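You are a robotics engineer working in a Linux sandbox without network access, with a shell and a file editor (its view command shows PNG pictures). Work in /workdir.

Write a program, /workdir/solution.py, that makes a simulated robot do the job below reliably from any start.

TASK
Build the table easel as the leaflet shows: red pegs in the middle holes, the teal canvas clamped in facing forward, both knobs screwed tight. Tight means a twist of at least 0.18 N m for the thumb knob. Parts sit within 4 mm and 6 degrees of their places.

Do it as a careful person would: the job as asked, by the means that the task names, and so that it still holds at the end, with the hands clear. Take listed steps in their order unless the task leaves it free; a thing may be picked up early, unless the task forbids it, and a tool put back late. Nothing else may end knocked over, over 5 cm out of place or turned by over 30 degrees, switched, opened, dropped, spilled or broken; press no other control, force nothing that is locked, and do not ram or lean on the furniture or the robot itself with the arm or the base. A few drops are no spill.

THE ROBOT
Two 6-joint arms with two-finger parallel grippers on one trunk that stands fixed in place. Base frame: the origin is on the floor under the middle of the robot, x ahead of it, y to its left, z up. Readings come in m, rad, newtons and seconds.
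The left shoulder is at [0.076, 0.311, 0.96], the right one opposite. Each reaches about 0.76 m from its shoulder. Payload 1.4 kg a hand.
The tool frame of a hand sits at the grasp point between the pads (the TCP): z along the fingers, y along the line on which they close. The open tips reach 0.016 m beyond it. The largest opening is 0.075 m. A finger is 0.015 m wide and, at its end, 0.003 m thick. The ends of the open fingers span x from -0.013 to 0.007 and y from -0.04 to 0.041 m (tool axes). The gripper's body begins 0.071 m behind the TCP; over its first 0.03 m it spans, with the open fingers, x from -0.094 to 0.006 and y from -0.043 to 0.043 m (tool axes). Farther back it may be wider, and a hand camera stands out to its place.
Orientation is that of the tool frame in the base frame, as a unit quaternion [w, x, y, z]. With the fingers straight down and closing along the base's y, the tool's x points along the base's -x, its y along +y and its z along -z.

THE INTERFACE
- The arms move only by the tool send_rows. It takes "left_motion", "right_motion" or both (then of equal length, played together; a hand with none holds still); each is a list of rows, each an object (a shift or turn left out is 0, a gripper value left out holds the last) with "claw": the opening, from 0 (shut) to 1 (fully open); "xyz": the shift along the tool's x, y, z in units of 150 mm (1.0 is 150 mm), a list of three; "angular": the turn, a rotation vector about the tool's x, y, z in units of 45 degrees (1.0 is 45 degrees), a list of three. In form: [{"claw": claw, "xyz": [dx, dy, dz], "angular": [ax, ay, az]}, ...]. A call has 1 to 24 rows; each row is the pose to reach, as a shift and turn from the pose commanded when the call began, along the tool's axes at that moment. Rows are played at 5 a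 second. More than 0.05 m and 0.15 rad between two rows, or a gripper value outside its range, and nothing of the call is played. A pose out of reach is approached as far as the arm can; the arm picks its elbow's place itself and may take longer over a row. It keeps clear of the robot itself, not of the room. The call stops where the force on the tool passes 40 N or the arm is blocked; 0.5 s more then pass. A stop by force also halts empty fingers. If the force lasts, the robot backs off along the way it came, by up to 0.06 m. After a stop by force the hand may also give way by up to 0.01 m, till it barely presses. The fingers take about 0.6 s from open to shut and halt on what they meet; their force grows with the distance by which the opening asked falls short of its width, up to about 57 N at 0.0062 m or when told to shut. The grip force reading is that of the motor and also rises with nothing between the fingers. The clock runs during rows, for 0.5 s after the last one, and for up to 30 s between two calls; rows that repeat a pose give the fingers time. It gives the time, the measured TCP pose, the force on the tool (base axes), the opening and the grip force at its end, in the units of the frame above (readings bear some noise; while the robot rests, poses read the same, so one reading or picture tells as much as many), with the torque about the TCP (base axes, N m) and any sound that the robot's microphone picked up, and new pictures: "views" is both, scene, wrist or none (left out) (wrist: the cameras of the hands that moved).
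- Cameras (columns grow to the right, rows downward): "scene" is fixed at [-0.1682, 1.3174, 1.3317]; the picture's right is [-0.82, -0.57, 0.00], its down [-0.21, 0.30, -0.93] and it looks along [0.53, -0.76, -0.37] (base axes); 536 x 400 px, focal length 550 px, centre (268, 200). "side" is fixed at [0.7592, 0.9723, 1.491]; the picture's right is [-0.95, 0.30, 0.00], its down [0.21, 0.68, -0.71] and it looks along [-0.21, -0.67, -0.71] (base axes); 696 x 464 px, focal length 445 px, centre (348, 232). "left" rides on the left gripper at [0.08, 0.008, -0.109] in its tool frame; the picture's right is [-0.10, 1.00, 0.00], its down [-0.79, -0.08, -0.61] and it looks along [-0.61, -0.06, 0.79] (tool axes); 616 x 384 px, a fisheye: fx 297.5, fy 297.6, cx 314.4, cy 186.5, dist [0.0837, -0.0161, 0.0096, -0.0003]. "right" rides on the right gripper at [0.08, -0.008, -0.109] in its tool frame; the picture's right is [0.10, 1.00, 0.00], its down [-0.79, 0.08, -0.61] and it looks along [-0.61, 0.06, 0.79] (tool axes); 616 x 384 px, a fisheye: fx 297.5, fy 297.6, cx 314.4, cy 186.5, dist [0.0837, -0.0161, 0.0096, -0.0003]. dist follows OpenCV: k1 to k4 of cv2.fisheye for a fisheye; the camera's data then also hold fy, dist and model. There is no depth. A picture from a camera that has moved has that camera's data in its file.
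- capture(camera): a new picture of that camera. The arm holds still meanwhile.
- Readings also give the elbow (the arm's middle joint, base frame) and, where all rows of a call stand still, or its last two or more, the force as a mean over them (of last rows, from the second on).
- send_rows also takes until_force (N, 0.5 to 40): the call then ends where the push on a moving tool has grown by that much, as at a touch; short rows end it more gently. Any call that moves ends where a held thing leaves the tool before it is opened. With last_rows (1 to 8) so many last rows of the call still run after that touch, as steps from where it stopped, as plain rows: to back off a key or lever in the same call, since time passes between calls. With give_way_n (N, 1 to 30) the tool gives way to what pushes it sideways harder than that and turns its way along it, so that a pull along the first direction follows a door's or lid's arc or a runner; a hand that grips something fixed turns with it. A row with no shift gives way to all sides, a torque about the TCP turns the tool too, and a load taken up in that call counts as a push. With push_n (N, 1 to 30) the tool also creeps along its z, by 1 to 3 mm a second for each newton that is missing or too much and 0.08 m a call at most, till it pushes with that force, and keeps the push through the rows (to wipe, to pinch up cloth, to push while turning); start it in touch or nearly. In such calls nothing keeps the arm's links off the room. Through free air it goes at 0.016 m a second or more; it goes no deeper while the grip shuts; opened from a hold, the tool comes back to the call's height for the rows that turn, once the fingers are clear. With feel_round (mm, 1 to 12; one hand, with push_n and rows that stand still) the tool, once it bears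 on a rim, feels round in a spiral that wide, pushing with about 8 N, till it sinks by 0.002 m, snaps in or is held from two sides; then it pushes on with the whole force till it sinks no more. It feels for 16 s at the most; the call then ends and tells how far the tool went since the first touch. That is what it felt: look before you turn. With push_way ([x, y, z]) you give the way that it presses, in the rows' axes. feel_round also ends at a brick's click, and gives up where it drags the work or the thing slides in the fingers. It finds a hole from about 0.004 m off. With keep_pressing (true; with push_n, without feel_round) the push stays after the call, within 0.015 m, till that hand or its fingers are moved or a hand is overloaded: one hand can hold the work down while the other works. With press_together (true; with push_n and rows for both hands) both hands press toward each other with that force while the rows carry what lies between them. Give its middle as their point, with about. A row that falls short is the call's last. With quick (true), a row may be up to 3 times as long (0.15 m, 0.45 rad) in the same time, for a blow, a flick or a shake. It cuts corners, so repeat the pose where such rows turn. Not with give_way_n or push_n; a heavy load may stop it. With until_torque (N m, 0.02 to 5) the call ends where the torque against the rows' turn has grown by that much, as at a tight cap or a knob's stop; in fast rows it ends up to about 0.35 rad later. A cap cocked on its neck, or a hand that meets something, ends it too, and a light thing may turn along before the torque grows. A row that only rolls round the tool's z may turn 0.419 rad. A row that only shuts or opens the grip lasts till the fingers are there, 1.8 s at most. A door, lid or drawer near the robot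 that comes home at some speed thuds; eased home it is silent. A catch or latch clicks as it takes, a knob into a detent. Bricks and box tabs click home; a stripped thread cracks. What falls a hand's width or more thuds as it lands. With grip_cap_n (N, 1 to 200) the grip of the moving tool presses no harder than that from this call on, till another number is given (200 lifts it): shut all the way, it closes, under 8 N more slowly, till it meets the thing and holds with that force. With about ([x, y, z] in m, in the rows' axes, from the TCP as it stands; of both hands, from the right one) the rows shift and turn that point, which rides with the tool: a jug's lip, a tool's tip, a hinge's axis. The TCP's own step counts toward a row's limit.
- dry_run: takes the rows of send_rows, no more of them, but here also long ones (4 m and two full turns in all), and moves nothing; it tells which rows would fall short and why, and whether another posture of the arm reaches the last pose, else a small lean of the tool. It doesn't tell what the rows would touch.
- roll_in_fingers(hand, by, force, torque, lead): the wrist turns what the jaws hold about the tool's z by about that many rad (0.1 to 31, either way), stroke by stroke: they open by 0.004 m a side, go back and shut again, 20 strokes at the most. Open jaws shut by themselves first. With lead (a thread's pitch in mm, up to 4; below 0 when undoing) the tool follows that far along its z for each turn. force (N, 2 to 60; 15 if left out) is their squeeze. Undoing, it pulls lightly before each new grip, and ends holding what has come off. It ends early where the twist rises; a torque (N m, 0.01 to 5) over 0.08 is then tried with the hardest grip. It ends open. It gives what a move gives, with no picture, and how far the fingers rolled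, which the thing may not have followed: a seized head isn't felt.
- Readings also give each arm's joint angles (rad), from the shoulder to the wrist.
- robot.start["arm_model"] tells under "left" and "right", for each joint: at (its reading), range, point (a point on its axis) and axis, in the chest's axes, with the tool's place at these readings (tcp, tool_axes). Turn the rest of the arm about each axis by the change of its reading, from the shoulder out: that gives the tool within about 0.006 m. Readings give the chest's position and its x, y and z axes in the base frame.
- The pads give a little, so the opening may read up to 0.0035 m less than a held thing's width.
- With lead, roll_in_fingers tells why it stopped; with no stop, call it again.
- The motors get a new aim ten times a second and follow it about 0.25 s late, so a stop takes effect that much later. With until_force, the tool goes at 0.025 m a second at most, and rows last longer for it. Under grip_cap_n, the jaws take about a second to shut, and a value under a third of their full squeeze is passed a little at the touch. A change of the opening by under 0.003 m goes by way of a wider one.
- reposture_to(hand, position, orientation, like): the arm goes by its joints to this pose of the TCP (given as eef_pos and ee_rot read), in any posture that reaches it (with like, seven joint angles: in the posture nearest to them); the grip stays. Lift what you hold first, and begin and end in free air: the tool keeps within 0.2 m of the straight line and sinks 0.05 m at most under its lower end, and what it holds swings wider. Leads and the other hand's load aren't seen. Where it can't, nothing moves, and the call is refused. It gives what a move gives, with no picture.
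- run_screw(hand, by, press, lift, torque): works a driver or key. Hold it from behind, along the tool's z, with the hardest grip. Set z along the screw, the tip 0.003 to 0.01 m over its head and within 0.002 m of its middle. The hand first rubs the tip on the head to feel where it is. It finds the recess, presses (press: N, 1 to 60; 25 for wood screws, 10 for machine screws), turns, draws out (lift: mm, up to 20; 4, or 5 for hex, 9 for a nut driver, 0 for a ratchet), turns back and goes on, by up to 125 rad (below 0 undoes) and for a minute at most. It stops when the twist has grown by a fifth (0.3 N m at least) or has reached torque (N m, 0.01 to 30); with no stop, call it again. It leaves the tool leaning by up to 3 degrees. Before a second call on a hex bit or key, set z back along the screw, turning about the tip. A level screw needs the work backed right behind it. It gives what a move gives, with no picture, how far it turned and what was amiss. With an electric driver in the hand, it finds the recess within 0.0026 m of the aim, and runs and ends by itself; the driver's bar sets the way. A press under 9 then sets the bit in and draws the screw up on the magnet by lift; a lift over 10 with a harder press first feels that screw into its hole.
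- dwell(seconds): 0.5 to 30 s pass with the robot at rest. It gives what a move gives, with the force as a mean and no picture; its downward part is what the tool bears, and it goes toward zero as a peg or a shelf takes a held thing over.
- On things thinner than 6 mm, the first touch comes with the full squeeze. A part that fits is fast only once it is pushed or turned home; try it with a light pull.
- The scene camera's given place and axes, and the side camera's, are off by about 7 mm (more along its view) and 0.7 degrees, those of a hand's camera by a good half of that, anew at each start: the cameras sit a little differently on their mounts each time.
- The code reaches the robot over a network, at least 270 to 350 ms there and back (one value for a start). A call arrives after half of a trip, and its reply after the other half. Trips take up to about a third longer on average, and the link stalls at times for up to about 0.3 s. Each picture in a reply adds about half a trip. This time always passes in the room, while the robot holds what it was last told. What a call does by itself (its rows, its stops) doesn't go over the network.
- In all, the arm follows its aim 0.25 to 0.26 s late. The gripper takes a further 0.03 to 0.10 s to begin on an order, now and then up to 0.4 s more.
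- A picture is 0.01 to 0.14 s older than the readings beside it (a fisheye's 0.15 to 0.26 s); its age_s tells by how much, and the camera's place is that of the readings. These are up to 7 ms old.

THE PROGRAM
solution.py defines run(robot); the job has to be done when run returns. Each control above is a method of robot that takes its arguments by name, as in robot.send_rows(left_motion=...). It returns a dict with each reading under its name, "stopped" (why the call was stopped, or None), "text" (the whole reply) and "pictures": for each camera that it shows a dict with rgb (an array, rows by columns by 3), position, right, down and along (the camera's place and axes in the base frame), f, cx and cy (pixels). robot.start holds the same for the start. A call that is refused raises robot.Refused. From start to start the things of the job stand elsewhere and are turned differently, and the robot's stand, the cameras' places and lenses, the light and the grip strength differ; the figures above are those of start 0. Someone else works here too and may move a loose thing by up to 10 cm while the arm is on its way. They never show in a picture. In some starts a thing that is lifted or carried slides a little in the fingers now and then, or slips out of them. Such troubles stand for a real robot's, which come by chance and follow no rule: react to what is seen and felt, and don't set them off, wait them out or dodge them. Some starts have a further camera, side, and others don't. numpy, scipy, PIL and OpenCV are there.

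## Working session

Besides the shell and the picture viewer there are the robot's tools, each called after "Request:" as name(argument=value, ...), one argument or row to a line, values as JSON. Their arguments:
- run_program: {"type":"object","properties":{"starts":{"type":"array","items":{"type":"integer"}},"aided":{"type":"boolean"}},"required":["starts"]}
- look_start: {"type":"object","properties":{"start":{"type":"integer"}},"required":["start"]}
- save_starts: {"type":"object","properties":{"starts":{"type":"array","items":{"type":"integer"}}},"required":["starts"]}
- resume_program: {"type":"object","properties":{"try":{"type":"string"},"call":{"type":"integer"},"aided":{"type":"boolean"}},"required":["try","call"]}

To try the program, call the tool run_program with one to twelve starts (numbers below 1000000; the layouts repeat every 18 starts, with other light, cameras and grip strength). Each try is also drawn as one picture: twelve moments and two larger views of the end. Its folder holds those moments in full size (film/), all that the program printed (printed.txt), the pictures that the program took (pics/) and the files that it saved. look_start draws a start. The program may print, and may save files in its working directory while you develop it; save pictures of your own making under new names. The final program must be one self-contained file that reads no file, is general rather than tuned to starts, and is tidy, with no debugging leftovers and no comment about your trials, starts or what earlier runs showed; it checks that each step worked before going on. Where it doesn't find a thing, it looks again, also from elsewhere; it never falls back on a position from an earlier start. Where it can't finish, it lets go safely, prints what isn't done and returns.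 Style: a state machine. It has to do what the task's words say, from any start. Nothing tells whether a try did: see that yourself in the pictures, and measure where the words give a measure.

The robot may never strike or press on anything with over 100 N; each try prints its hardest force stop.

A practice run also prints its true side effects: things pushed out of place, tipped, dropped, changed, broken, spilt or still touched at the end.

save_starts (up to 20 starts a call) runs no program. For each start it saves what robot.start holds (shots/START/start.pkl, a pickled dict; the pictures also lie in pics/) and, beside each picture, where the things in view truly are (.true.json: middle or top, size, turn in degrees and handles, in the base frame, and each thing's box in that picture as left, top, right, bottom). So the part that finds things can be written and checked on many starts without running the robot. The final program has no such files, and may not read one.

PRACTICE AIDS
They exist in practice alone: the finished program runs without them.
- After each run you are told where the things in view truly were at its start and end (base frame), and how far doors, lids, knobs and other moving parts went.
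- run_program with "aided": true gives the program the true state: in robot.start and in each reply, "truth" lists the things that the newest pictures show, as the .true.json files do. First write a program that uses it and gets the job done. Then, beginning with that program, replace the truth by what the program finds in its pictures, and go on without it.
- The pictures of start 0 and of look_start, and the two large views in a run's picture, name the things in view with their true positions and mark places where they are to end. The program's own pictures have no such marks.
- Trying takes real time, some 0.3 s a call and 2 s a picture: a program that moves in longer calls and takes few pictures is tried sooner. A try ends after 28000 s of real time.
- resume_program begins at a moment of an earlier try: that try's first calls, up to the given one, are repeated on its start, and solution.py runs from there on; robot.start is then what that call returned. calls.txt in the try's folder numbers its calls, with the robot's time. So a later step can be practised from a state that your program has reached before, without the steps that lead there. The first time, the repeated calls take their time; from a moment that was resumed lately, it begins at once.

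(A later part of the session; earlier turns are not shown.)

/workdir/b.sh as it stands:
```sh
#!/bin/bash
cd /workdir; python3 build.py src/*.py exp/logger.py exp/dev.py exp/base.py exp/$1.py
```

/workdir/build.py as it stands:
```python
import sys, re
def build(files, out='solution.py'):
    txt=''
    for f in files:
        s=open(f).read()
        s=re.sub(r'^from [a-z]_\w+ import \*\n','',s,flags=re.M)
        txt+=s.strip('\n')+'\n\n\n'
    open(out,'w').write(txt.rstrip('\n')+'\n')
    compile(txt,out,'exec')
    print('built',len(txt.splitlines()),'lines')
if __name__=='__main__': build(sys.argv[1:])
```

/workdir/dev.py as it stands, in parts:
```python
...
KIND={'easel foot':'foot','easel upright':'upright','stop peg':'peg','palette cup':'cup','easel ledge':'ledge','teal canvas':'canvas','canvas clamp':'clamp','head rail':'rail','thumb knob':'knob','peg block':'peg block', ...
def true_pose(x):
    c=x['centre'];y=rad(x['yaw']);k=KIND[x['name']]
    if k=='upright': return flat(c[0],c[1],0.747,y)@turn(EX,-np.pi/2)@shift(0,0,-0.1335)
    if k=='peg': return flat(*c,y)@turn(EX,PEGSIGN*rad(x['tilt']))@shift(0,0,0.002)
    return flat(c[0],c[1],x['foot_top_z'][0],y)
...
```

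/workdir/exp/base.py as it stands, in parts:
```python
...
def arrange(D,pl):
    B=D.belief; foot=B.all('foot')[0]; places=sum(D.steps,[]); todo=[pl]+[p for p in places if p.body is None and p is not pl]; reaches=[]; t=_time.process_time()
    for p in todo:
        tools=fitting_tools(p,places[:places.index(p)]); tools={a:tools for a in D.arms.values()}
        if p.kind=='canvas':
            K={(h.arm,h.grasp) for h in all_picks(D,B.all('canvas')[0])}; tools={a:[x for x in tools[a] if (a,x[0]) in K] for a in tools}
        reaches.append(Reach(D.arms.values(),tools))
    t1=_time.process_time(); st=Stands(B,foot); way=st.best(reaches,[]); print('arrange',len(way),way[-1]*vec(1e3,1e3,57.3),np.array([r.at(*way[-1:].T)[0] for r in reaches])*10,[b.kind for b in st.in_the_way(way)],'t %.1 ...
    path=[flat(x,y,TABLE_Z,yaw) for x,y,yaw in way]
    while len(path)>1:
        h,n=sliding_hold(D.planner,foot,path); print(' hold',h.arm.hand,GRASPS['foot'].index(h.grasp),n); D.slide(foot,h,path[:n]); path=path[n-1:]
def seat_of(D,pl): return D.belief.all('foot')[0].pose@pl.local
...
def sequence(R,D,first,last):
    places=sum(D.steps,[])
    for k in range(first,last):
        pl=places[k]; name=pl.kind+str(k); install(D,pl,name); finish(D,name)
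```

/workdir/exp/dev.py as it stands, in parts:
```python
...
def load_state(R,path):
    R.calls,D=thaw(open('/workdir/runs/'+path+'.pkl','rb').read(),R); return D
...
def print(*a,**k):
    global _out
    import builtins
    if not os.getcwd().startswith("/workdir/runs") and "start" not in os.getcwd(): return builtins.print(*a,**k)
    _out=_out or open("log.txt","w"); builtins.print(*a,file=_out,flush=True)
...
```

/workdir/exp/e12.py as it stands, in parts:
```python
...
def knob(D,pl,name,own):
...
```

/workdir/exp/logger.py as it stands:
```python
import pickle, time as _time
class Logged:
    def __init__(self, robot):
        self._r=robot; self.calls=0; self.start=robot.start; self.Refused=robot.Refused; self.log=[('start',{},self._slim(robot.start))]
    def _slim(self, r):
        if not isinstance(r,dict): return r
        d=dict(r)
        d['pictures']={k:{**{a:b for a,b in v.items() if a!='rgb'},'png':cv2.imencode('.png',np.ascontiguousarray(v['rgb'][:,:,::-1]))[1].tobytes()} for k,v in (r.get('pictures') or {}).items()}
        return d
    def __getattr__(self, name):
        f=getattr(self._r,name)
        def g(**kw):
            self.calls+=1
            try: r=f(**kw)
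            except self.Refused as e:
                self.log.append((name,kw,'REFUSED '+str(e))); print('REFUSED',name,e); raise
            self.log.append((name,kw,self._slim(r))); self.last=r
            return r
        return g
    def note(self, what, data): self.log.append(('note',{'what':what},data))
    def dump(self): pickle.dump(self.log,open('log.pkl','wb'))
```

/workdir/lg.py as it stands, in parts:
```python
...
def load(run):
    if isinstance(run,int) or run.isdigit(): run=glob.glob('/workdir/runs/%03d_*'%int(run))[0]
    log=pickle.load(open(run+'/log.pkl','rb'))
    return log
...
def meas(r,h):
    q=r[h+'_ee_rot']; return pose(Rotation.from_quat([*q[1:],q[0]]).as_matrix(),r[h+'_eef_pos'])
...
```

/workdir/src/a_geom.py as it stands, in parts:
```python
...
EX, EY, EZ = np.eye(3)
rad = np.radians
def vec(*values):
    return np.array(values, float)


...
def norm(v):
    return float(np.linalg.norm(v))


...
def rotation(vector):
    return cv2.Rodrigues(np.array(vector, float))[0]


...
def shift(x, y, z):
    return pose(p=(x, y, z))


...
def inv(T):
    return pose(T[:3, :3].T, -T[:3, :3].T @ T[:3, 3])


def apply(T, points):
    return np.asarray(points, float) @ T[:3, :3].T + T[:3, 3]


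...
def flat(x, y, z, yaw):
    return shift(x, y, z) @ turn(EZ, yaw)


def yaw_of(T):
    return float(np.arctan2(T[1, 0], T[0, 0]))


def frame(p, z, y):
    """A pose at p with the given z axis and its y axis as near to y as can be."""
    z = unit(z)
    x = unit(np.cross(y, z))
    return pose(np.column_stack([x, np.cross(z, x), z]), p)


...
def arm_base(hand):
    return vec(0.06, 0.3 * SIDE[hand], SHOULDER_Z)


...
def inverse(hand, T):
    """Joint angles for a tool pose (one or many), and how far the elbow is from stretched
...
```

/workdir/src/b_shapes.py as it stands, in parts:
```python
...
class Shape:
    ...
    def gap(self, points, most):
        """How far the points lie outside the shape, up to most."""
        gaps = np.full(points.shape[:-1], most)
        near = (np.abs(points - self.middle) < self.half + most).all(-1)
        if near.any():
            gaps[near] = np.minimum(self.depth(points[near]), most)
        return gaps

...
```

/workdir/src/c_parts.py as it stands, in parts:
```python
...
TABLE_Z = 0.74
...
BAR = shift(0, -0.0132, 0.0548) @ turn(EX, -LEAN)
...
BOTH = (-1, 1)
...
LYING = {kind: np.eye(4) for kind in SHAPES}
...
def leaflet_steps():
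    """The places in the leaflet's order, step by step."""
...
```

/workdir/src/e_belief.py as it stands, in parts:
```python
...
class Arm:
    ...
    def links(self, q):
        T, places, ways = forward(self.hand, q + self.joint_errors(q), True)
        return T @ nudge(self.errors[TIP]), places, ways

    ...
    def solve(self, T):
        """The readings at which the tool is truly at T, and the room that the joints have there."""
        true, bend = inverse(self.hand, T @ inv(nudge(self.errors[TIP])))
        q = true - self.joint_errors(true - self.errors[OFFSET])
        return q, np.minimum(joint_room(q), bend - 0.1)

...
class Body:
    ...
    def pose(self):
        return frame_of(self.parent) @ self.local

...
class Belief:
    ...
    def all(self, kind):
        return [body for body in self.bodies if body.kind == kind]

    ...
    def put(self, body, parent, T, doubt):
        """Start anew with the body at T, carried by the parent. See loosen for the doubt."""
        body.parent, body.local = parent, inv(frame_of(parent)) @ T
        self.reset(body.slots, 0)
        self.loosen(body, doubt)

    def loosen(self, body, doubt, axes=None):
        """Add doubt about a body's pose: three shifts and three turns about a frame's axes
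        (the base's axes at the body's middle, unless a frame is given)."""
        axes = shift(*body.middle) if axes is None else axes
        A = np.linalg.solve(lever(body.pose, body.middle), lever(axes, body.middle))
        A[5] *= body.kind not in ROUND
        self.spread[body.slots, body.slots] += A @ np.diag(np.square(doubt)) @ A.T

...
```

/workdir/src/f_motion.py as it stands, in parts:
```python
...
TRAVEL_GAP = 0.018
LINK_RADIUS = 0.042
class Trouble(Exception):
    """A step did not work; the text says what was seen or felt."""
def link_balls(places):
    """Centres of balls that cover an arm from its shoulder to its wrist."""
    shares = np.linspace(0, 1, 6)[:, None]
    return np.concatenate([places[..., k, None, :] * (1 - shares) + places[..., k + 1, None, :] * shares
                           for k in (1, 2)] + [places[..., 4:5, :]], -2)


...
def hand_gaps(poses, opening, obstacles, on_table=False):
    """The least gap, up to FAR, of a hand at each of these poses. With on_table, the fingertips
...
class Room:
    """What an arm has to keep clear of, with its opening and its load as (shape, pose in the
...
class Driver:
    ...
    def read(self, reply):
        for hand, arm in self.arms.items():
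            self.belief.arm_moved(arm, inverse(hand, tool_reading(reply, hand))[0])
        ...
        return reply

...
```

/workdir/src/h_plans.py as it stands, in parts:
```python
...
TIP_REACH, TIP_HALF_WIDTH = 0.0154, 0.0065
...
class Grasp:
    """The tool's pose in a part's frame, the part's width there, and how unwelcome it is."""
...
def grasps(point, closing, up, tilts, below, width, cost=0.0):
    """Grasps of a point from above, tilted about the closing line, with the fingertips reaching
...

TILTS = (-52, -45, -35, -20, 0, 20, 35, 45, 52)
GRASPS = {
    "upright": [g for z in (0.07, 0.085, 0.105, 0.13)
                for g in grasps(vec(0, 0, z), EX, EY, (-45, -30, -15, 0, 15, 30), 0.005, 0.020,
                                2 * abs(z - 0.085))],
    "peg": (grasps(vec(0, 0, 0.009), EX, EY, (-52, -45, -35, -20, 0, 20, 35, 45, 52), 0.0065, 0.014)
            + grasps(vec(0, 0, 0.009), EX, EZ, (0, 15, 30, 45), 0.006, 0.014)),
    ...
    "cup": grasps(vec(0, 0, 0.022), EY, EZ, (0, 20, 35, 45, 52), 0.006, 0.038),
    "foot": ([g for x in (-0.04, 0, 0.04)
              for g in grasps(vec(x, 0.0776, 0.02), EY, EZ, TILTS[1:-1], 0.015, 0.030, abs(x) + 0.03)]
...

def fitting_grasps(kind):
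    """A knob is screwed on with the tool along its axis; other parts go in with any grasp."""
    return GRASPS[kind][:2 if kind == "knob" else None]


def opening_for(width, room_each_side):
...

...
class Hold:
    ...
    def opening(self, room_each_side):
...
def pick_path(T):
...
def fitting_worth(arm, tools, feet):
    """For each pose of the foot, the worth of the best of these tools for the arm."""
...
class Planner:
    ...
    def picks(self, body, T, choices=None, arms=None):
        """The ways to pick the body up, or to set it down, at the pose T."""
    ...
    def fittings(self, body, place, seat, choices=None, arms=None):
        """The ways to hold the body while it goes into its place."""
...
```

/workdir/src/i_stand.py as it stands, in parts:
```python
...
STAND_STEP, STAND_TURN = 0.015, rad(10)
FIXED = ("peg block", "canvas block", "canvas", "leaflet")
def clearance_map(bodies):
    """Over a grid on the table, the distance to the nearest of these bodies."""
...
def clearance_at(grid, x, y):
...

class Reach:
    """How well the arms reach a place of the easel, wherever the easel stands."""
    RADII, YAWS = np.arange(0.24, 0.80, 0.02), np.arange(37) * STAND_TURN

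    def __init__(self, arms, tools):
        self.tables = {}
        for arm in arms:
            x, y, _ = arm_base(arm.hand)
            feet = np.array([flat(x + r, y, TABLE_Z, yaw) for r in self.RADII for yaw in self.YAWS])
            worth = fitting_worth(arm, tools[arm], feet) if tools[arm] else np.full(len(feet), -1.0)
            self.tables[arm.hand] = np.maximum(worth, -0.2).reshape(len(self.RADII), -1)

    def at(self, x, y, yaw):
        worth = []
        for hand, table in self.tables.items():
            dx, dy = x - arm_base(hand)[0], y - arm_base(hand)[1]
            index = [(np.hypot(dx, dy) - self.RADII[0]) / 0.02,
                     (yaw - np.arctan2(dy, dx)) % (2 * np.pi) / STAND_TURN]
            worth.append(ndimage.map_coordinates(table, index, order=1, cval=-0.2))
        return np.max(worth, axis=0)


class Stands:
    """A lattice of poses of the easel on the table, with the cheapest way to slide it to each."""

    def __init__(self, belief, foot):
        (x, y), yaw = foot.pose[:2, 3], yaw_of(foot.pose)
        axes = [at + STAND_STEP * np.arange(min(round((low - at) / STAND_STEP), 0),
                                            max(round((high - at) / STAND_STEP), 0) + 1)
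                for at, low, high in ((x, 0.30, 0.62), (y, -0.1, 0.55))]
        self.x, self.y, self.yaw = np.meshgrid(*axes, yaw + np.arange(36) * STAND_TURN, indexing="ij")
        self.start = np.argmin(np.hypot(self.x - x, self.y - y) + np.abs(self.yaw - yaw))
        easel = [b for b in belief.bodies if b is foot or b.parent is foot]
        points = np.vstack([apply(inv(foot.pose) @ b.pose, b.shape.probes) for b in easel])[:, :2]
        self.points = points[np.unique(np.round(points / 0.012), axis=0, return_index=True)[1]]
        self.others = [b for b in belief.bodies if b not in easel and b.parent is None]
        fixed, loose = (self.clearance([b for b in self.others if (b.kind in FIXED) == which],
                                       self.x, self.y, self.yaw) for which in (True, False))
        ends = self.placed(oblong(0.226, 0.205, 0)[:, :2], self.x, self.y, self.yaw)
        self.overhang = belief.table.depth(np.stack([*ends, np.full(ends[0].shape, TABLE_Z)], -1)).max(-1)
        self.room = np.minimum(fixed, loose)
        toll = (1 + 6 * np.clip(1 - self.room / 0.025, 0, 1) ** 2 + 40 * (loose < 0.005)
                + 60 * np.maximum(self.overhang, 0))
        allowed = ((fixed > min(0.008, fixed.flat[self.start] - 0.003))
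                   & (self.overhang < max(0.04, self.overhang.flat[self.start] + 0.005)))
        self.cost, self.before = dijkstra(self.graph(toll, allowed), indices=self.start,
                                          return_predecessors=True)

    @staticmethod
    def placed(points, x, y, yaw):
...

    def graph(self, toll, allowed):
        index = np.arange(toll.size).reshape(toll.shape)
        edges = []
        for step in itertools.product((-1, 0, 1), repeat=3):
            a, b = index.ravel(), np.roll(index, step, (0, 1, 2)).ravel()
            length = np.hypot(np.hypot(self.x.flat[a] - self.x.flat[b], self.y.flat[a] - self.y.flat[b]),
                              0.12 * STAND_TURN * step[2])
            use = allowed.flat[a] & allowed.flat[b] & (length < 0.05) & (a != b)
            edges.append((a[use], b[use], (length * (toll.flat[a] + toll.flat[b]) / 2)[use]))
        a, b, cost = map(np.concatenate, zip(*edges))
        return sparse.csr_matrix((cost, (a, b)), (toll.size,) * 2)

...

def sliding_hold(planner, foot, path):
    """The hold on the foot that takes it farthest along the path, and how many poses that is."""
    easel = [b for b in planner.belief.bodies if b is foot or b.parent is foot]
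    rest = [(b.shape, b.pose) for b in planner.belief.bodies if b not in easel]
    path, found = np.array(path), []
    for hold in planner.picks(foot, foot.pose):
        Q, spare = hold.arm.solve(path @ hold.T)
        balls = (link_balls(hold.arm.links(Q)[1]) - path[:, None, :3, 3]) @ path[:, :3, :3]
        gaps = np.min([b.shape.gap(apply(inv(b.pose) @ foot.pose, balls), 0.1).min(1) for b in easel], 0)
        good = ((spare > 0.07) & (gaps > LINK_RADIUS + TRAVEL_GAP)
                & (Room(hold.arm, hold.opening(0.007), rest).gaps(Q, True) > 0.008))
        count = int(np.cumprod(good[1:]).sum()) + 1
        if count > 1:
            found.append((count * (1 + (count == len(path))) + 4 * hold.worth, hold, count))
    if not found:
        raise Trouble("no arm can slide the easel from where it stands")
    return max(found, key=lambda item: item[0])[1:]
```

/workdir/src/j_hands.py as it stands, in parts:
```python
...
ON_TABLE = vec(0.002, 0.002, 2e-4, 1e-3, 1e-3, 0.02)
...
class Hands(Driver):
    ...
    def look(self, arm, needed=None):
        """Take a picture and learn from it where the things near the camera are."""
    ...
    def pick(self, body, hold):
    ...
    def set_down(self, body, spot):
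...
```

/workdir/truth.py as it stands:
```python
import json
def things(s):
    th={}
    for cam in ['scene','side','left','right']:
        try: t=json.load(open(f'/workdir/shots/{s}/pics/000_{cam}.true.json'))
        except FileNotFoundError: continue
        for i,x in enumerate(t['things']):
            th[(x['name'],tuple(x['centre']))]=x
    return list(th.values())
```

```bash
cd /workdir; python3 - <<'E'
s=open('src/h_plans.py').read()
old=s[s.index('    "foot": ([g for x in'):s.index('def fitting_grasps')]
new='''    "foot": ([g for x in (-0.05, 0, 0.05)
              for g in grasps(vec(x, 0.0776, 0.02), EY, EZ, SOME_TILTS, 0.015, 0.030, abs(x) + 0.03)]
             + [g for x in (-0.099, 0.099) for y in (-0.088, 0.035)
                for g in grasps(vec(x, y, 0.02), EX, EZ, SOME_TILTS, 0.012, 0.028, 0.1)]
             + [g for x in (-0.099, 0.099) for tilt in (25, 38, 50) for g in corner_grasps(x, rad(tilt))]
             + [Grasp(BAR @ g.T, g.width, g.cost)
                for g in grasps(vec(0, 0, -0.015), EY, EZ, SOME_TILTS[1:-1], 0.02, 0.038)]),
}


'''
s=s.replace(old,new)
s=s.replace('''TILTS = (-52, -45, -35, -20, 0, 20, 35, 45, 52)
''','''def corner_grasps(x, tilt):
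    """Grasps of a runner of the foot by the corner that stands out behind the back bar."""
    z = vec(0, -np.sin(tilt), -np.cos(tilt))
    return [Grasp(frame(vec(x, 0.0926, 0.027) - (TIP_REACH + 0.0035) * z, z, s * EX), 0.028, 0.3)
            for s in BOTH]


TILTS = (-52, -45, -35, -20, 0, 20, 35, 45, 52)
SOME_TILTS = (-45, -22, 0, 22, 45)
''')
open('src/h_plans.py','w').write(s)

s=open('src/i_stand.py').read()
old=s[s.index('class Reach:'):s.index('class Stands:')]
new='''RADII, YAWS = np.arange(0.24, 0.80, 0.02), np.arange(37) * STAND_TURN


def stands_before(arm):
    """Poses of the foot straight ahead of the arm, at each of the radii and yaws."""
    x, y, _ = arm_base(arm.hand)
    return np.array([flat(x + r, y, TABLE_Z, yaw) for r in RADII for yaw in YAWS])


def stand_index(arm, x, y, yaw):
    """Where among those radii and yaws a stand lies, as the arm sees it."""
    dx, dy = x - arm_base(arm.hand)[0], y - arm_base(arm.hand)[1]
    return [(np.hypot(dx, dy) - RADII[0]) / 0.02, (yaw - np.arctan2(dy, dx)) % (2 * np.pi) / STAND_TURN]


class Reach:
    """How well the arms reach a place of the easel with these tools, wherever the easel stands."""

    def __init__(self, tools):
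        self.tables = {arm: np.maximum(fitting_worth(arm, its, stands_before(arm)), -0.2).reshape(len(RADII), -1)
                       for arm, its in tools.items() if its}

    def at(self, x, y, yaw):
        return np.max([ndimage.map_coordinates(table, stand_index(arm, x, y, yaw), order=1, cval=-0.2)
                       for arm, table in self.tables.items()] + [np.full(np.shape(x), -0.2)], axis=0)


def can_hold(arm, easel, feet, tools, margin):
    """For each pose of the foot and each of these tools on it, whether the arm gets there with
    its links clear of the easel, which is given as (shape, pose on the foot)."""
    Q, spare = arm.solve(feet[:, None] @ tools)
    good = spare > 0.07 + 3 * margin
    T = feet[np.nonzero(good)[0]]
    balls = (link_balls(arm.links(Q[good])[1]) - T[:, None, :3, 3]) @ T[:, :3, :3]
    needed = LINK_RADIUS + TRAVEL_GAP + margin
    good[good] = np.all([shape.gap(apply(inv(local), balls), 2 * needed).min(1) > needed
                         for shape, local in easel], axis=0)
    return good


def easel_parts(belief, foot):
    return [(b.shape, inv(foot.pose) @ b.pose) for b in belief.bodies if b is foot or b.parent is foot]


'''
s=s.replace(old,new)
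old=s[s.index('        easel = [b for b in belief.bodies if b is foot or b.parent is foot]\n        points'):s.index('        fixed, loose =')]
new='''        self.easel = easel_parts(belief, foot)
        points = np.vstack([apply(local, shape.probes) for shape, local in self.easel])[:, :2]
        self.points = points[np.unique(np.round(points / 0.012), axis=0, return_index=True)[1]]
        self.others = [b for b in belief.bodies if b is not foot and b.parent is None]
'''
s=s.replace(old,new)
s=s.replace('''        self.cost, self.before = dijkstra(self.graph(toll, allowed), indices=self.start,
                                          return_predecessors=True)
''','''        holds = self.holds(belief.arms.values())
        self.cost, self.before = dijkstra(self.graph(toll + 3 / (1 + holds.sum(-1)), allowed, holds),
                                          indices=self.start, return_predecessors=True)
''')
s=s.replace('''    def graph(self, toll, allowed):
        index = np.arange(toll.size).reshape(toll.shape)
''','''    def holds(self, arms):
        """For each stand, which of the holds on the foot an arm can have there."""
        standing = shift(0, 0, TABLE_Z)
        easel = [(shape, standing @ local) for shape, local in self.easel]
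        tools = np.array([g.T for g in GRASPS["foot"] if hand_gaps(
            np.array(pick_path(standing)) @ g.T, opening_for(g.width, 0.007), easel, True).min() > 0.003])
        free = clearance_at(clearance_map([b for b in self.others if b.kind in FIXED]),
                            *self.placed(tools[:, :2, 3], self.x, self.y, self.yaw)) > 0.04
        holds = []
        for arm in arms:
            table = can_hold(arm, self.easel, stands_before(arm), tools, 0.008)
            r, yaw = np.round(stand_index(arm, self.x, self.y, self.yaw)).astype(int)
            holds.append(table[np.clip(r, 0, len(RADII) - 1) * len(YAWS) + yaw] & free)
        return np.concatenate(holds, -1)

    def graph(self, toll, allowed, holds):
        index = np.arange(toll.size).reshape(toll.shape)
        holds = np.packbits(holds, -1).reshape(toll.size, -1)
        holds[self.start] = 255
''')
s=s.replace("use = allowed.flat[a] & allowed.flat[b] & (length < 0.05) & (a != b)","use = allowed.flat[a] & allowed.flat[b] & (length < 0.05) & (a != b) & (holds[a] & holds[b]).any(1)")
old=s[s.index("def sliding_hold"):]
new='''def sliding_hold(planner, foot, path):
    """The hold on the foot that takes it farthest along the path, and how many poses that is."""
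    rest = [(b.shape, b.pose) for b in planner.belief.bodies if b is not foot and b.parent is not foot]
    easel, path, found = easel_parts(planner.belief, foot), np.array(path), []
    for hold in planner.picks(foot, foot.pose):
        gaps = Room(hold.arm, hold.opening(0.007), rest).gaps(hold.arm.solve(path @ hold.T)[0], True)
        good = can_hold(hold.arm, easel, path, hold.T[None], 0.0)[:, 0] & (gaps > 0.008)
        count = int(np.cumprod(good[1:]).sum()) + 1
        if count > 1:
            found.append((count * (1 + (count == len(path))) + 4 * hold.worth, hold, count))
    if not found:
        raise Trouble("no arm can slide the easel from where it stands")
    return max(found, key=lambda item: item[0])[1:]
'''
s=s.replace(old,new)
open('src/i_stand.py','w').write(s)
s=open('exp/base.py').read()
s=s.replace("Reach(D.arms.values(),tools)","Reach(tools)")
open('exp/base.py','w').write(s)
E
cat > t.py <<'E'
from dev import *
import time as _time
class R_: pass
D=load_state(R_(),'014_start5/ck_rail7'); old=sum(D.steps,[]); D.steps=leaflet_steps(); places=sum(D.steps,[])
for p,o in zip(places,old): p.body=o.body
exec(open('exp/base.py').read())
B=D.belief; foot=B.all('foot')[0]
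def slide(foot,h,path):
    Q=h.arm.solve(np.array(path)@h.T)[0]; print(np.degrees(Q[[0,-1]]),h.T[:3,3]*1e3); foot.local=path[-1]
D.slide=slide
arrange(D,places[8])
for pl in places[8:]:
    b=B.all(pl.kind)[0]; F=D.planner.fittings(b,pl,seat_of(D,pl)); print(pl.kind,[(h.arm.hand,round(h.worth,2)) for h in F[:3]])
st=shift(0,0,TABLE_Z); easel=easel_parts(B,foot); arm=D.arms['left']
ok=[g for g in GRASPS['foot'] if min(hand_gaps(np.array(pick_path(st))@g.T,opening_for(g.width,0.007),[(s,st@T) for s,T in easel],True))>0.003]
print(len(ok),len(GRASPS['foot']))
t=can_hold(arm,easel,stands_before(arm),np.array([g.T for g in ok]),0.008).sum(1).reshape(len(RADII),-1)
for r,row in zip(RADII[::2],t[::2]): print('%.2f '%r+' '.join('%2d'%n for n in row))
E
export OMP_NUM_THREADS=1 OPENBLAS_NUM_THREADS=1; python3 t.py
```

```text
arrange 11 [ 414.9  159.3 -275.5] [   6.6    7.3    9.9    9.9] [] t 3.7 4.4
 hold left 20 11
[[ -32.8   43.3  107.7   -8.4   24.3   29.4]
 [   0.0   31.0  126.8   29.1  -45.5  -97.3]] [  50.5   77.6   20.5]
knob [('left', np.float64(0.56)), ('left', np.float64(0.56)), ('left', np.float64(0.56))]
knob [('left', np.float64(0.65)), ('left', np.float64(0.65)), ('left', np.float64(0.64))]
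cup [('right', np.float64(0.74)), ('right', np.float64(0.73)), ('right', np.float64(0.73))]
cup [('left', np.float64(0.66)), ('left', np.float64(0.62)), ('left', np.float64(0.61))]
22 88
0.24  4  5  6  6  4  2  2  2  2  2  5  5  6  6  8  7  7  5  4  4  5  4  3  2  2  2  2  0  2  2  2  3  4  5  4  4  4
0.28  4  6  6  7  8  3  2  2  3  1  4  5  5  7  8  8  7  6  5  4  4  5  2  2  2  2  1  0  1  2  2  2  3  6  5  4  4
0.32  4  6  7  8  8  4  3  3  1  2  3  4  5  7  8  8  8  7  4  5  4  4  4  2  2  1  1  2  1  1  2  2  4  5  5  4  4
0.36  4  5  7  8  8  4  4  2  2  3  3  3  5  7  8  8  8  7  4  4  5  4  4  3  1  1  2  2  2  1  1  3  4  5  6  5  4
0.40  3  4  8  8  7  5  3  2  3  3  3  3  3  6  7  8  8  5  3  4  4  4  4  3  2  2  2  2  2  2  2  3  4  4  5  5  3
0.44  3  5  7  7  7  5  3  3  3  3  3  3  3  5  7  7  8  3  3  3  4  4  3  2  2  2  2  2  2  2  2  3  4  4  5  3  3
0.48  3  5  5  7  6  3  3  3  3  3  3  3  3  5  7  7  3  3  2  2  2  4  3  2  2  2  2  2  2  2  2  2  3  4  2  3  3
0.52  3  6  5  5  5  3  3  3  3  3  3  3  3  3  7  2  2  3  2  2  2  2  3  2  2  2  2  2  2  2  2  2  3  2  2  2  3
0.56  2  5  5  5  5  3  3  3  3  3  3  3  3  3  2  2  2  2  1  2  2  2  1  2  2  2  2  2  2  2  2  2  1  2  2  2  2
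0.60  0  5  5  5  3  3  3  3  3  3  3  3  2  1  0  2  2  1  0  2  2  2  1  2  2  2  2  2  2  2  2  2  1  2  2  2  0
0.64  0  0  5  5  3  3  3  3  3  3  3  2  1  0  0  2  2  0  0  0  2  2  1  1  2  2  2  2  2  2  2  1  1  2  2  0  0
0.68  0  0  0  5  3  3  3  3  3  3  2  1  0  0  0  2  0  0  0  0  0  2  1  1  1  2  2  2  2  2  1  1  1  2  1  0  0
0.72  0  0  0  2  2  2  2  2  2  2  1  1  0  0  0  2  0  0  0  0  0  0  1  1  1  1  2  2  2  1  1  1  1  1  0  0  0
0.76  0  0  0  0  1  1  2  2  1  1  0  0  0  0  0  0  0  0  0  0  0  0  0  1  1  1  1  0  1  1  1  1  0  0  0  0  0
0.80  0  0  0  0  0  0  1  1  1  0  0  0  0  0  0  0  0  0  0  0  0  0  0  0  0  0  0  0  0  0  0  0  0  0  0  0  0
```

```bash
cd /workdir; ./b.sh e12
```

```text
built 2238 lines
```

Request:
resume_program(
  try="014_start5",
  call=443,
  aided=true,
)

```text
start 5: the program ran to its end; ended at 1025 s after 20 calls; force stops 0; side effects: none; picture: runs/016_start5/film.png
truly, at the start (base frame, m): easel foot middle [0.511, 0.158, 0.769], turned -88.0 degrees; easel upright middle [0.474, 0.339, 0.747], turned -97.0 degrees; stop peg middle [0.534, -0.037, 0.747], turned 66.0 degrees; palette cup middle [0.429, -0.203, 0.754], turned 31.0 degrees; easel upright middle [0.47, 0.418, 0.747], turned -96.0 degrees; stop peg middle [0.62, -0.239, 0.747], turned 166.0 degrees; palette cup middle [0.614, -0.312, 0.754], turned -18.0 degrees; easel ledge middle [0.47, 0.512, 0.75], turned -7.0 degrees; teal canvas middle [0.664, -0.067, 0.797], turned -112.0 degrees; canvas clamp middle [0.416, -0.015, 0.749], turned -11.0 degrees; head rail middle [0.514, -0.116, 0.746], turned 175.0 degrees; thumb knob middle [0.391, -0.113, 0.75], turned -3.0 degrees; thumb knob middle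 [0.351, -0.165, 0.75], turned -51.0 degrees; peg block middle [0.562, -0.225, 0.753], turned -90.0 degrees; canvas block middle [0.664, -0.067, 0.753], turned -112.0 degrees
truly, at the end (base frame, m): easel foot middle [0.452, 0.195, 0.779], turned 119.0 degrees; easel upright middle [0.48, 0.153, 0.898], turned 119.0 degrees; stop peg middle [0.377, 0.263, 0.747], turned -50.0 degrees; palette cup middle [0.429, -0.203, 0.754], turned 31.0 degrees; easel upright middle [0.432, 0.241, 0.898], turned 119.0 degrees; stop peg middle [0.446, 0.249, 0.835], turned 122.0 degrees; palette cup middle [0.614, -0.312, 0.754], turned -18.0 degrees; easel ledge middle [0.474, 0.207, 0.847], turned 119.0 degrees; teal canvas middle [0.477, 0.199, 0.901], turned 120.0 degrees; canvas clamp middle [0.457, 0.198, 0.959], turned 119.0 degrees; head rail middle [0.439, 0.138, 0.746], turned 148.0 degrees; thumb knob middle [0.391, -0.113, 0.75], turned -3.0 degrees; thumb knob middle [0.351, -0.165, 0.75], turned -51.0 degrees; canvas block middle [0.664, -0.067, 0.753], turned -112.0 degrees
== knob8 443
FAILED TypeError("'NoneType' object is not subscriptable")
```

```bash
cd /workdir; ls -t runs | head -1; cat runs/$(ls -t runs | head -1)/log.txt | cut -c1-260 | tail -120
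```

```text
016_start5
== knob8 443
arrange 11 [ 414.9  159.3 -275.5] [   6.6    7.3    9.9    9.9] [] t 4.0 4.2
 hold left 20 11
  look l 447 foo 0.79/137 lea 0.64/12 led 0.94/37 upr 0.90/14 upr 0.71/25 can 0.94/90 can 0.09/20 peg 0.70/12
  look l 449 foo 0.76/175 lea 0.65/7 led 0.86/19 upr 0.71/26 can 0.96/76 peg 0.32/6
  grip miss [   0.4    0.8   -0.2   -0.3    0.2    0.1] opening 0.0297
  slid [  -3.8   -4.3    0.2    0.4    0.9    1.7] [  -3.8   -5.4    3.9   12.5  -12.6  -13.9]
  slid [  -0.6   -5.4    0.5    0.3    0.4    2.0] [  -8.3   -7.5    6.6   14.7  -24.4  -30.0]
  slid [   1.1   -2.2    1.0    0.2    0.1    1.2] [  -7.9   -4.9    5.9   13.3  -34.2  -42.3]
  slid [  -1.4   -0.1    1.0    0.0    0.0    0.2] [  -6.4   -3.9    8.9   10.1  -37.2  -45.3]
  slid [   3.2   -2.7    1.5   -0.7   -0.6    1.5] [   0.9    3.2    5.8    6.5  -63.1  -57.6]
  slid [   0.7   -4.1   10.4   -0.5   -0.0    4.8] [  27.8   31.2   -3.1   17.6  -91.1  -85.6]
  slid [ -21.3  -17.1   35.3   -1.4    4.0    4.5] [  55.8   59.2   10.0   45.6 -114.9 -113.6]
  look l 463 foo 0.14/150 lea 0.76/13 led 0.09/70 upr 0.01/15 upr 0.31/24 can 0.18/10 peg 0.06/11
  easel at [  -6.1  -49.9    0.0    0.0    0.0   34.5]
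CK pre_knob8 call 463
fetch knob 0 159 []
Traceback (most recent call last):
  File "solution.py", line 2066, in run
    try: main(R)
         ~~~~^^^
  File "solution.py", line 2234, in main
    knob(D,places[8],'knob8',True)
    ~~~~^^^^^^^^^^^^^^^^^^^^^^^^^^
  File "solution.py", line 2202, in knob
    install(D,pl,name); F=D.F; arm=F.arm; B=D.belief; b=F.body
    ~~~~~~~^^^^^^^^^^^
  File "solution.py", line 2164, in install
    fetch(D,b,pl); D.F=Fitting(D,b,pl); D.F.approach(); break
    ~~~~~^^^^^^^^
  File "solution.py", line 2145, in fetch
    print(' stop',s[0],s[2][:3,3]*1e3); D.pick(b,s[1][1]); D.set_down(b,s[2])
                  ~^^^
TypeError: 'NoneType' object is not subscriptable

FAILED TypeError("'NoneType' object is not subscriptable")
```

```bash
cd /workdir; cat > t.py <<'E'
from dev import *
log=load('016')
class R_: pass
D=load_state(R_(),'014_start5/ck_rail7')
cmd=D.arms['left'].command
n=443
for name,kw,r in log[1:]:
    if name=='note': continue
    n+=1
    if name=='send_rows' and 'left_motion' in kw:
        row=kw['left_motion'][-1]; cmd=cmd@pose(rotation(np.array(row['angular'])*np.pi/4),np.array(row['xyz'])*0.15)
        q=inverse('left',meas(r,'left'))[0]
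        print(n,len(kw['left_motion']),np.degrees(q),(inverse('left',cmd)[0]-q)*1e3,np.array(r['left_contact_force']),np.array(r['left_wrist_torque'])*10,r['text'].split('\n')[0][:120])
E
python3 t.py; ls runs/016_start5/film
```

```text
446 23 [ -33.0   36.6  107.4   -1.6   24.6   29.5] [   5.2   21.8   -3.7   12.1  -11.1    4.1] [  -0.5   -0.2    1.1] [   0.2   -0.3    0.2] time_s: 992.3
448 12 [ -32.8   39.9  108.5   -6.4   23.9   29.1] [   2.4    1.0   -5.1    5.7   -2.5   -2.3] [   0.1    0.1   -0.1] [  -0.2    0.4    0.0] time_s: 996.5
450 11 [ -32.8   43.1  107.3   -8.5   23.9   29.1] [   3.4    4.3   -3.7    4.0   -0.7   -1.3] [  -1.4    1.4   -0.2] [  -1.0   -0.4   -0.3] time_s: 1000.6
451 7 [ -32.6   43.4  107.2   -8.0   24.0   29.2] [   0.3   -0.1   -0.9   -5.1   -1.8   -2.1] [   0.5   -0.4   -0.2] [   0.2    0.0    0.3] time_s: 1002.9
452 2 [ -32.6   43.4  107.2   -7.9   24.1   29.2] [   1.0   -0.0   -1.5   -5.9   -3.8   -2.3] [  -1.4    2.0    0.2] [  -1.8   -2.1    0.0] time_s: 1004.3
453 6 [ -31.8   38.8  118.7  -18.8   18.3   21.8] [  -3.2  -21.8   11.9    8.5  -24.4  -24.1] [   1.8   -0.9   -2.7] [  -0.3   -2.3    1.8] time_s: 1006.4
454 6 [ -30.4   34.3  128.4  -25.8   10.6   13.3] [  -7.4  -21.8   13.5    7.6  -36.4  -41.8] [   4.6   -0.7   -3.5] [  -2.5   -1.6    3.0] time_s: 1008.4
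455 6 [ -28.5   30.6  136.6  -30.9    1.9    4.1] [  -4.9  -17.2   11.5    4.6  -45.4  -52.4] [   3.7    0.6   -3.9] [  -2.1   -0.4    3.0] time_s: 1010.4
456 6 [ -25.3   27.9  142.4  -33.6   -8.0   -6.1] [  -3.0  -16.8   16.0    0.7  -45.5  -51.5] [   2.8   -1.6   -0.4] [  -2.1    0.8    4.4] time_s: 1012.5
457 6 [ -21.7   25.0  147.1  -33.1  -15.8  -16.0] [   6.9   -7.1   10.2   15.1  -81.2  -67.8] [   3.5    2.3   -0.6] [  -7.9    6.2    1.8] time_s: 1014.5
458 6 [ -18.3   21.5  148.7  -29.2  -22.8  -23.7] [  42.1   33.3   -1.1   32.5 -152.3 -161.7] [  -3.8    4.8    9.7] [  -8.7    7.6   11.4] time_s: 1016.5
459 6 [ -13.4   19.3  144.7  -21.0  -34.1  -35.7] [  73.0   91.3    3.2   81.1 -132.1 -238.9] [  -8.8    5.6   23.7] [  -5.7    9.4   19.4] time_s: 1018.6
460 2 [ -13.3   19.0  144.5  -20.9  -34.2  -35.0] [  54.7   63.6   10.0   45.1 -112.7 -126.4] [  -5.8    3.5   14.1] [  -3.9    5.3   11.3] time_s: 1019.8
461 2 [ -10.7   21.2  144.9  -20.7  -38.4  -40.8] [   8.7   24.6    3.5   42.4  -39.5  -23.6] [  -0.3   -0.2    0.9] [   0.1   -0.4    0.6] time_s: 1021.2
462 8 [  -3.8    9.5  147.0   -6.1  -42.1  -48.1] [   4.3   -7.0    6.4    2.8   -8.7  -11.3] [   0.4   -0.7   -0.1] [   0.5   -0.2    0.3] time_s: 1024.5
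00_965s.png
01_965s.png
02_965s.png
03_1017s.png
04_1017s.png
05_1017s.png
06_1017s.png
07_1017s.png
08_1017s.png
09_1025s.png
10_1025s.png
11_1025s.png
```

View /workdir/runs/016_start5/film.png

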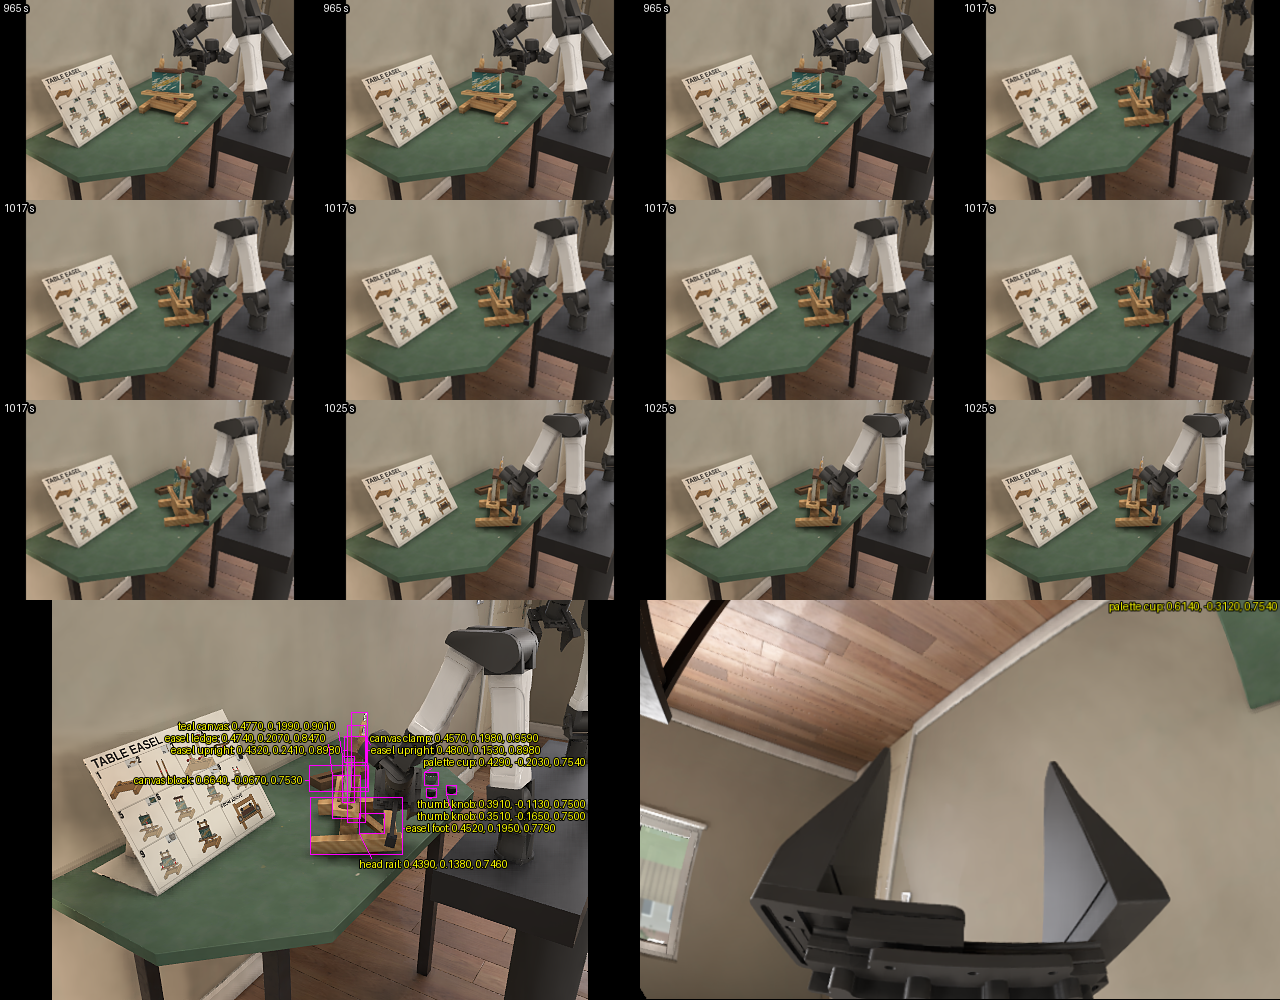

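```bash
cd /workdir; ls runs/014_start5/film runs/015_start5/film | tr '\n' ' '; python3 - <<'E'
import cv2,glob,numpy as np
a=cv2.imread('runs/016_start5/film/00_965s.png'); b=cv2.imread(sorted(glob.glob('runs/014_start5/film/*'))[-1]); c=cv2.imread('runs/016_start5/film/03_1017s.png')
print(a.shape)
h,w=a.shape[:2]
cv2.imwrite('tmp/a.png',np.hstack([cv2.resize(i[int(h*.25):int(h*.8),int(w*.42):int(w*.85)],None,fx=2,fy=2,interpolation=cv2.INTER_CUBIC) for i in (b,a,c)]))
E
diff <(head -443 runs/014_start5/calls.txt) <(head -443 runs/015_start5/calls.txt) | head -5; head -3 runs/015_start5/calls.txt;  sed -n 440,446p runs/015_start5/calls.txt
```

```text
runs/014_start5/film: 00_0s.png 01_27s.png 02_78s.png 03_107s.png 04_168s.png 05_218s.png 06_309s.png 07_390s.png 08_560s.png 09_691s.png 10_905s.png 11_977s.png  runs/015_start5/film: 00_0s.png 01_41s.png 02_77s.png 03_118s.png 04_174s.png 05_258s.png 06_321s.png 07_466s.png 08_647s.png 09_847s.png 10_946s.png 11_1060s.png (400, 640, 3)
3,443c3,443
< 3 6.4 s capture
< 4 8.7 s send_rows
< 5 9.0 s capture
< 6 12.3 s send_rows
1 3.6 s send_rows
2 6.1 s send_rows
3 6.2 s capture
440 963.6 s send_rows
441 963.9 s capture
442 964.7 s capture
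443 968.2 s send_rows
444 979.1 s send_rows
445 980.9 s send_rows
446 990.0 s send_rows
```

View /workdir/tmp/a.png

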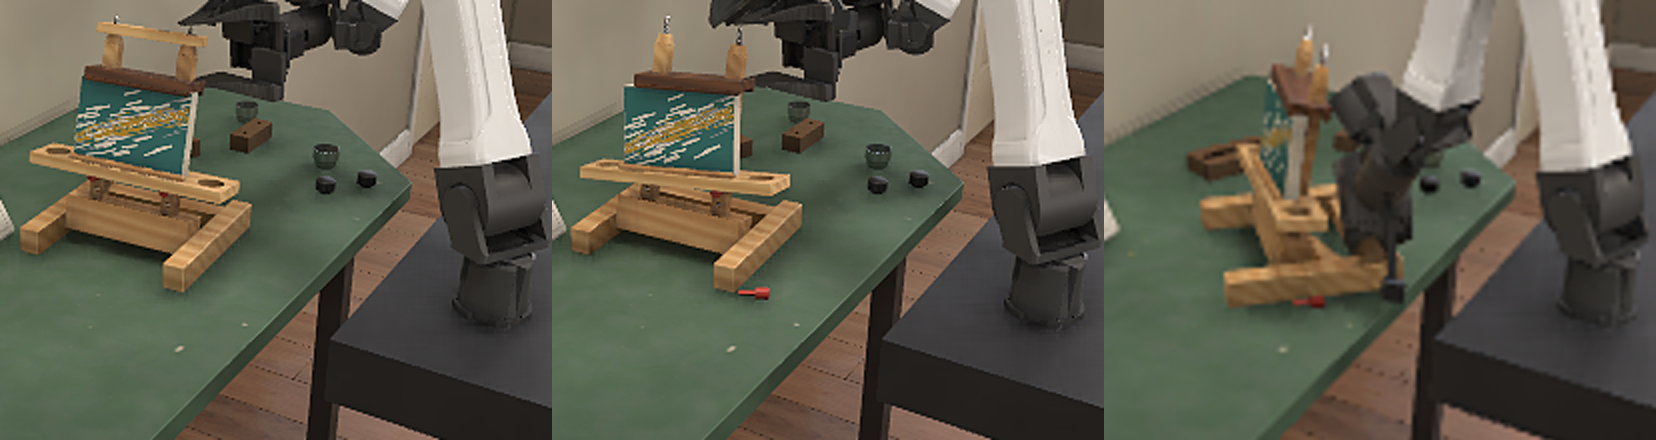

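```bash
cd /workdir; python3 - <<'E'
s=open('exp/e12.py').read()
s=s.replace("""    knob(D,places[8],'knob8',True)
""","""    B=D.belief; foot=B.all('foot')[0]; th=[]
    for c in ('scene','side','left','right'):
        try: th+=R.capture(camera=c)['truth']
        except R.Refused: pass
    th=list({(x['name'],tuple(x['centre'])):x for x in th}.values())
    for x in th:
        k=KIND[x['name']]; print(k,x['centre'],x['yaw'],x['tilt'])
        if k=='foot': foot.local=true_pose(x); B.loosen(foot,ON_TABLE)
        if k=='peg' and x['centre'][2]<0.76:
            up=[y for y in th if y['name']==x['name'] and y is not x][0]; b=max(B.all('peg'),key=lambda b:norm(b.middle-up['centre'])); B.put(b,None,true_pose(x),ON_TABLE); peg=b
        if k=='rail' and x['centre'][2]<0.8:
            b=B.all('rail')[0]; B.put(b,None,true_pose(x),ON_TABLE); b.built_in=False; places[7].body=None
    for b in B.bodies:
        if b.parent is foot: B.loosen(b,(0.002,0.002,0.003,0.02,0.02,0.02),b.pose)
    D.look(D.arms['right'])
    K=D.planner.picks(peg,peg.pose); D.pick(peg,K[0]); D.set_down(peg,flat(0.40,0.50,TABLE_Z,yaw_of(peg.pose))@LYING['peg'])
    if places[7].body is None: sequence(R,D,7,8)
    knob(D,places[8],'knob8',True)
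""")
open('exp/e12.py','w').write(s)
E
./b.sh e12
```

```text
built 2255 lines
```

Request:
resume_program(
  try="014_start5",
  call=443,
  aided=true,
)

```text
start 5: the program ran to its end; ended at 970 s after 4 calls; force stops 0; side effects: none; picture: runs/017_start5/film.png
truly, at the start (base frame, m): easel foot middle [0.511, 0.158, 0.769], turned -88.0 degrees; easel upright middle [0.474, 0.339, 0.747], turned -97.0 degrees; stop peg middle [0.534, -0.037, 0.747], turned 66.0 degrees; palette cup middle [0.429, -0.203, 0.754], turned 31.0 degrees; easel upright middle [0.47, 0.418, 0.747], turned -96.0 degrees; stop peg middle [0.62, -0.239, 0.747], turned 166.0 degrees; palette cup middle [0.614, -0.312, 0.754], turned -18.0 degrees; easel ledge middle [0.47, 0.512, 0.75], turned -7.0 degrees; teal canvas middle [0.664, -0.067, 0.797], turned -112.0 degrees; canvas clamp middle [0.416, -0.015, 0.749], turned -11.0 degrees; head rail middle [0.514, -0.116, 0.746], turned 175.0 degrees; thumb knob middle [0.391, -0.113, 0.75], turned -3.0 degrees; thumb knob middle [0.351, -0.165, 0.75], turned -51.0 degrees; peg block middle [0.562, -0.225, 0.753], turned -90.0 degrees; canvas block middle [0.664, -0.067, 0.753], turned -112.0 degrees
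truly, at the end (base frame, m): easel foot middle [0.532, 0.159, 0.769], turned -176.0 degrees; easel upright middle [0.583, 0.156, 0.888], turned -176.0 degrees; stop peg middle [0.39, 0.247, 0.747], turned 119.0 degrees; palette cup middle [0.429, -0.203, 0.754], turned 31.0 degrees; easel upright middle [0.484, 0.148, 0.888], turned -176.0 degrees; palette cup middle [0.614, -0.312, 0.754], turned -18.0 degrees; easel ledge middle [0.532, 0.177, 0.839], turned -175.0 degrees; teal canvas middle [0.54, 0.167, 0.893], turned -174.0 degrees; canvas clamp middle [0.534, 0.148, 0.948], turned -175.0 degrees; head rail middle [0.54, 0.137, 0.746], turned -175.0 degrees; thumb knob middle [0.391, -0.113, 0.75], turned -3.0 degrees; thumb knob middle [0.351, -0.165, 0.75], turned -51.0 degrees; canvas block middle [0.664, -0.067, 0.753], turned -112.0 degrees; peg block middle [0.562, -0.225, 0.753], turned -90.0 degrees
FAILED IndexError('list index out of range')
```

```bash
cd /workdir; ls -t runs | head -1; cat runs/$(ls -t runs | head -1)/log.txt | grep -v "look \|slid \| adv" | cut -c1-260 | tail -120
```

```text
017_start5
foot [0.532, 0.159, 0.769] -176.0 0
upright [0.583, 0.156, 0.888] -176.0 13
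peg [0.39, 0.247, 0.747] 119.0 90
Traceback (most recent call last):
  File "solution.py", line 2066, in run
    try: main(R)
         ~~~~^^^
  File "solution.py", line 2243, in main
    up=[y for y in th if y['name']==x['name'] and y is not x][0]; b=max(B.all('peg'),key=lambda b:norm(b.middle-up['centre'])); B.put(b,None,true_pose(x),ON_TABLE); peg=b
       ~~~~~~~~~~~~~~~~~~~~~~~~~~~~~~~~~~~~~~~~~~~~~~~~~~~~~~^^^
IndexError: list index out of range

FAILED IndexError('list index out of range')
```

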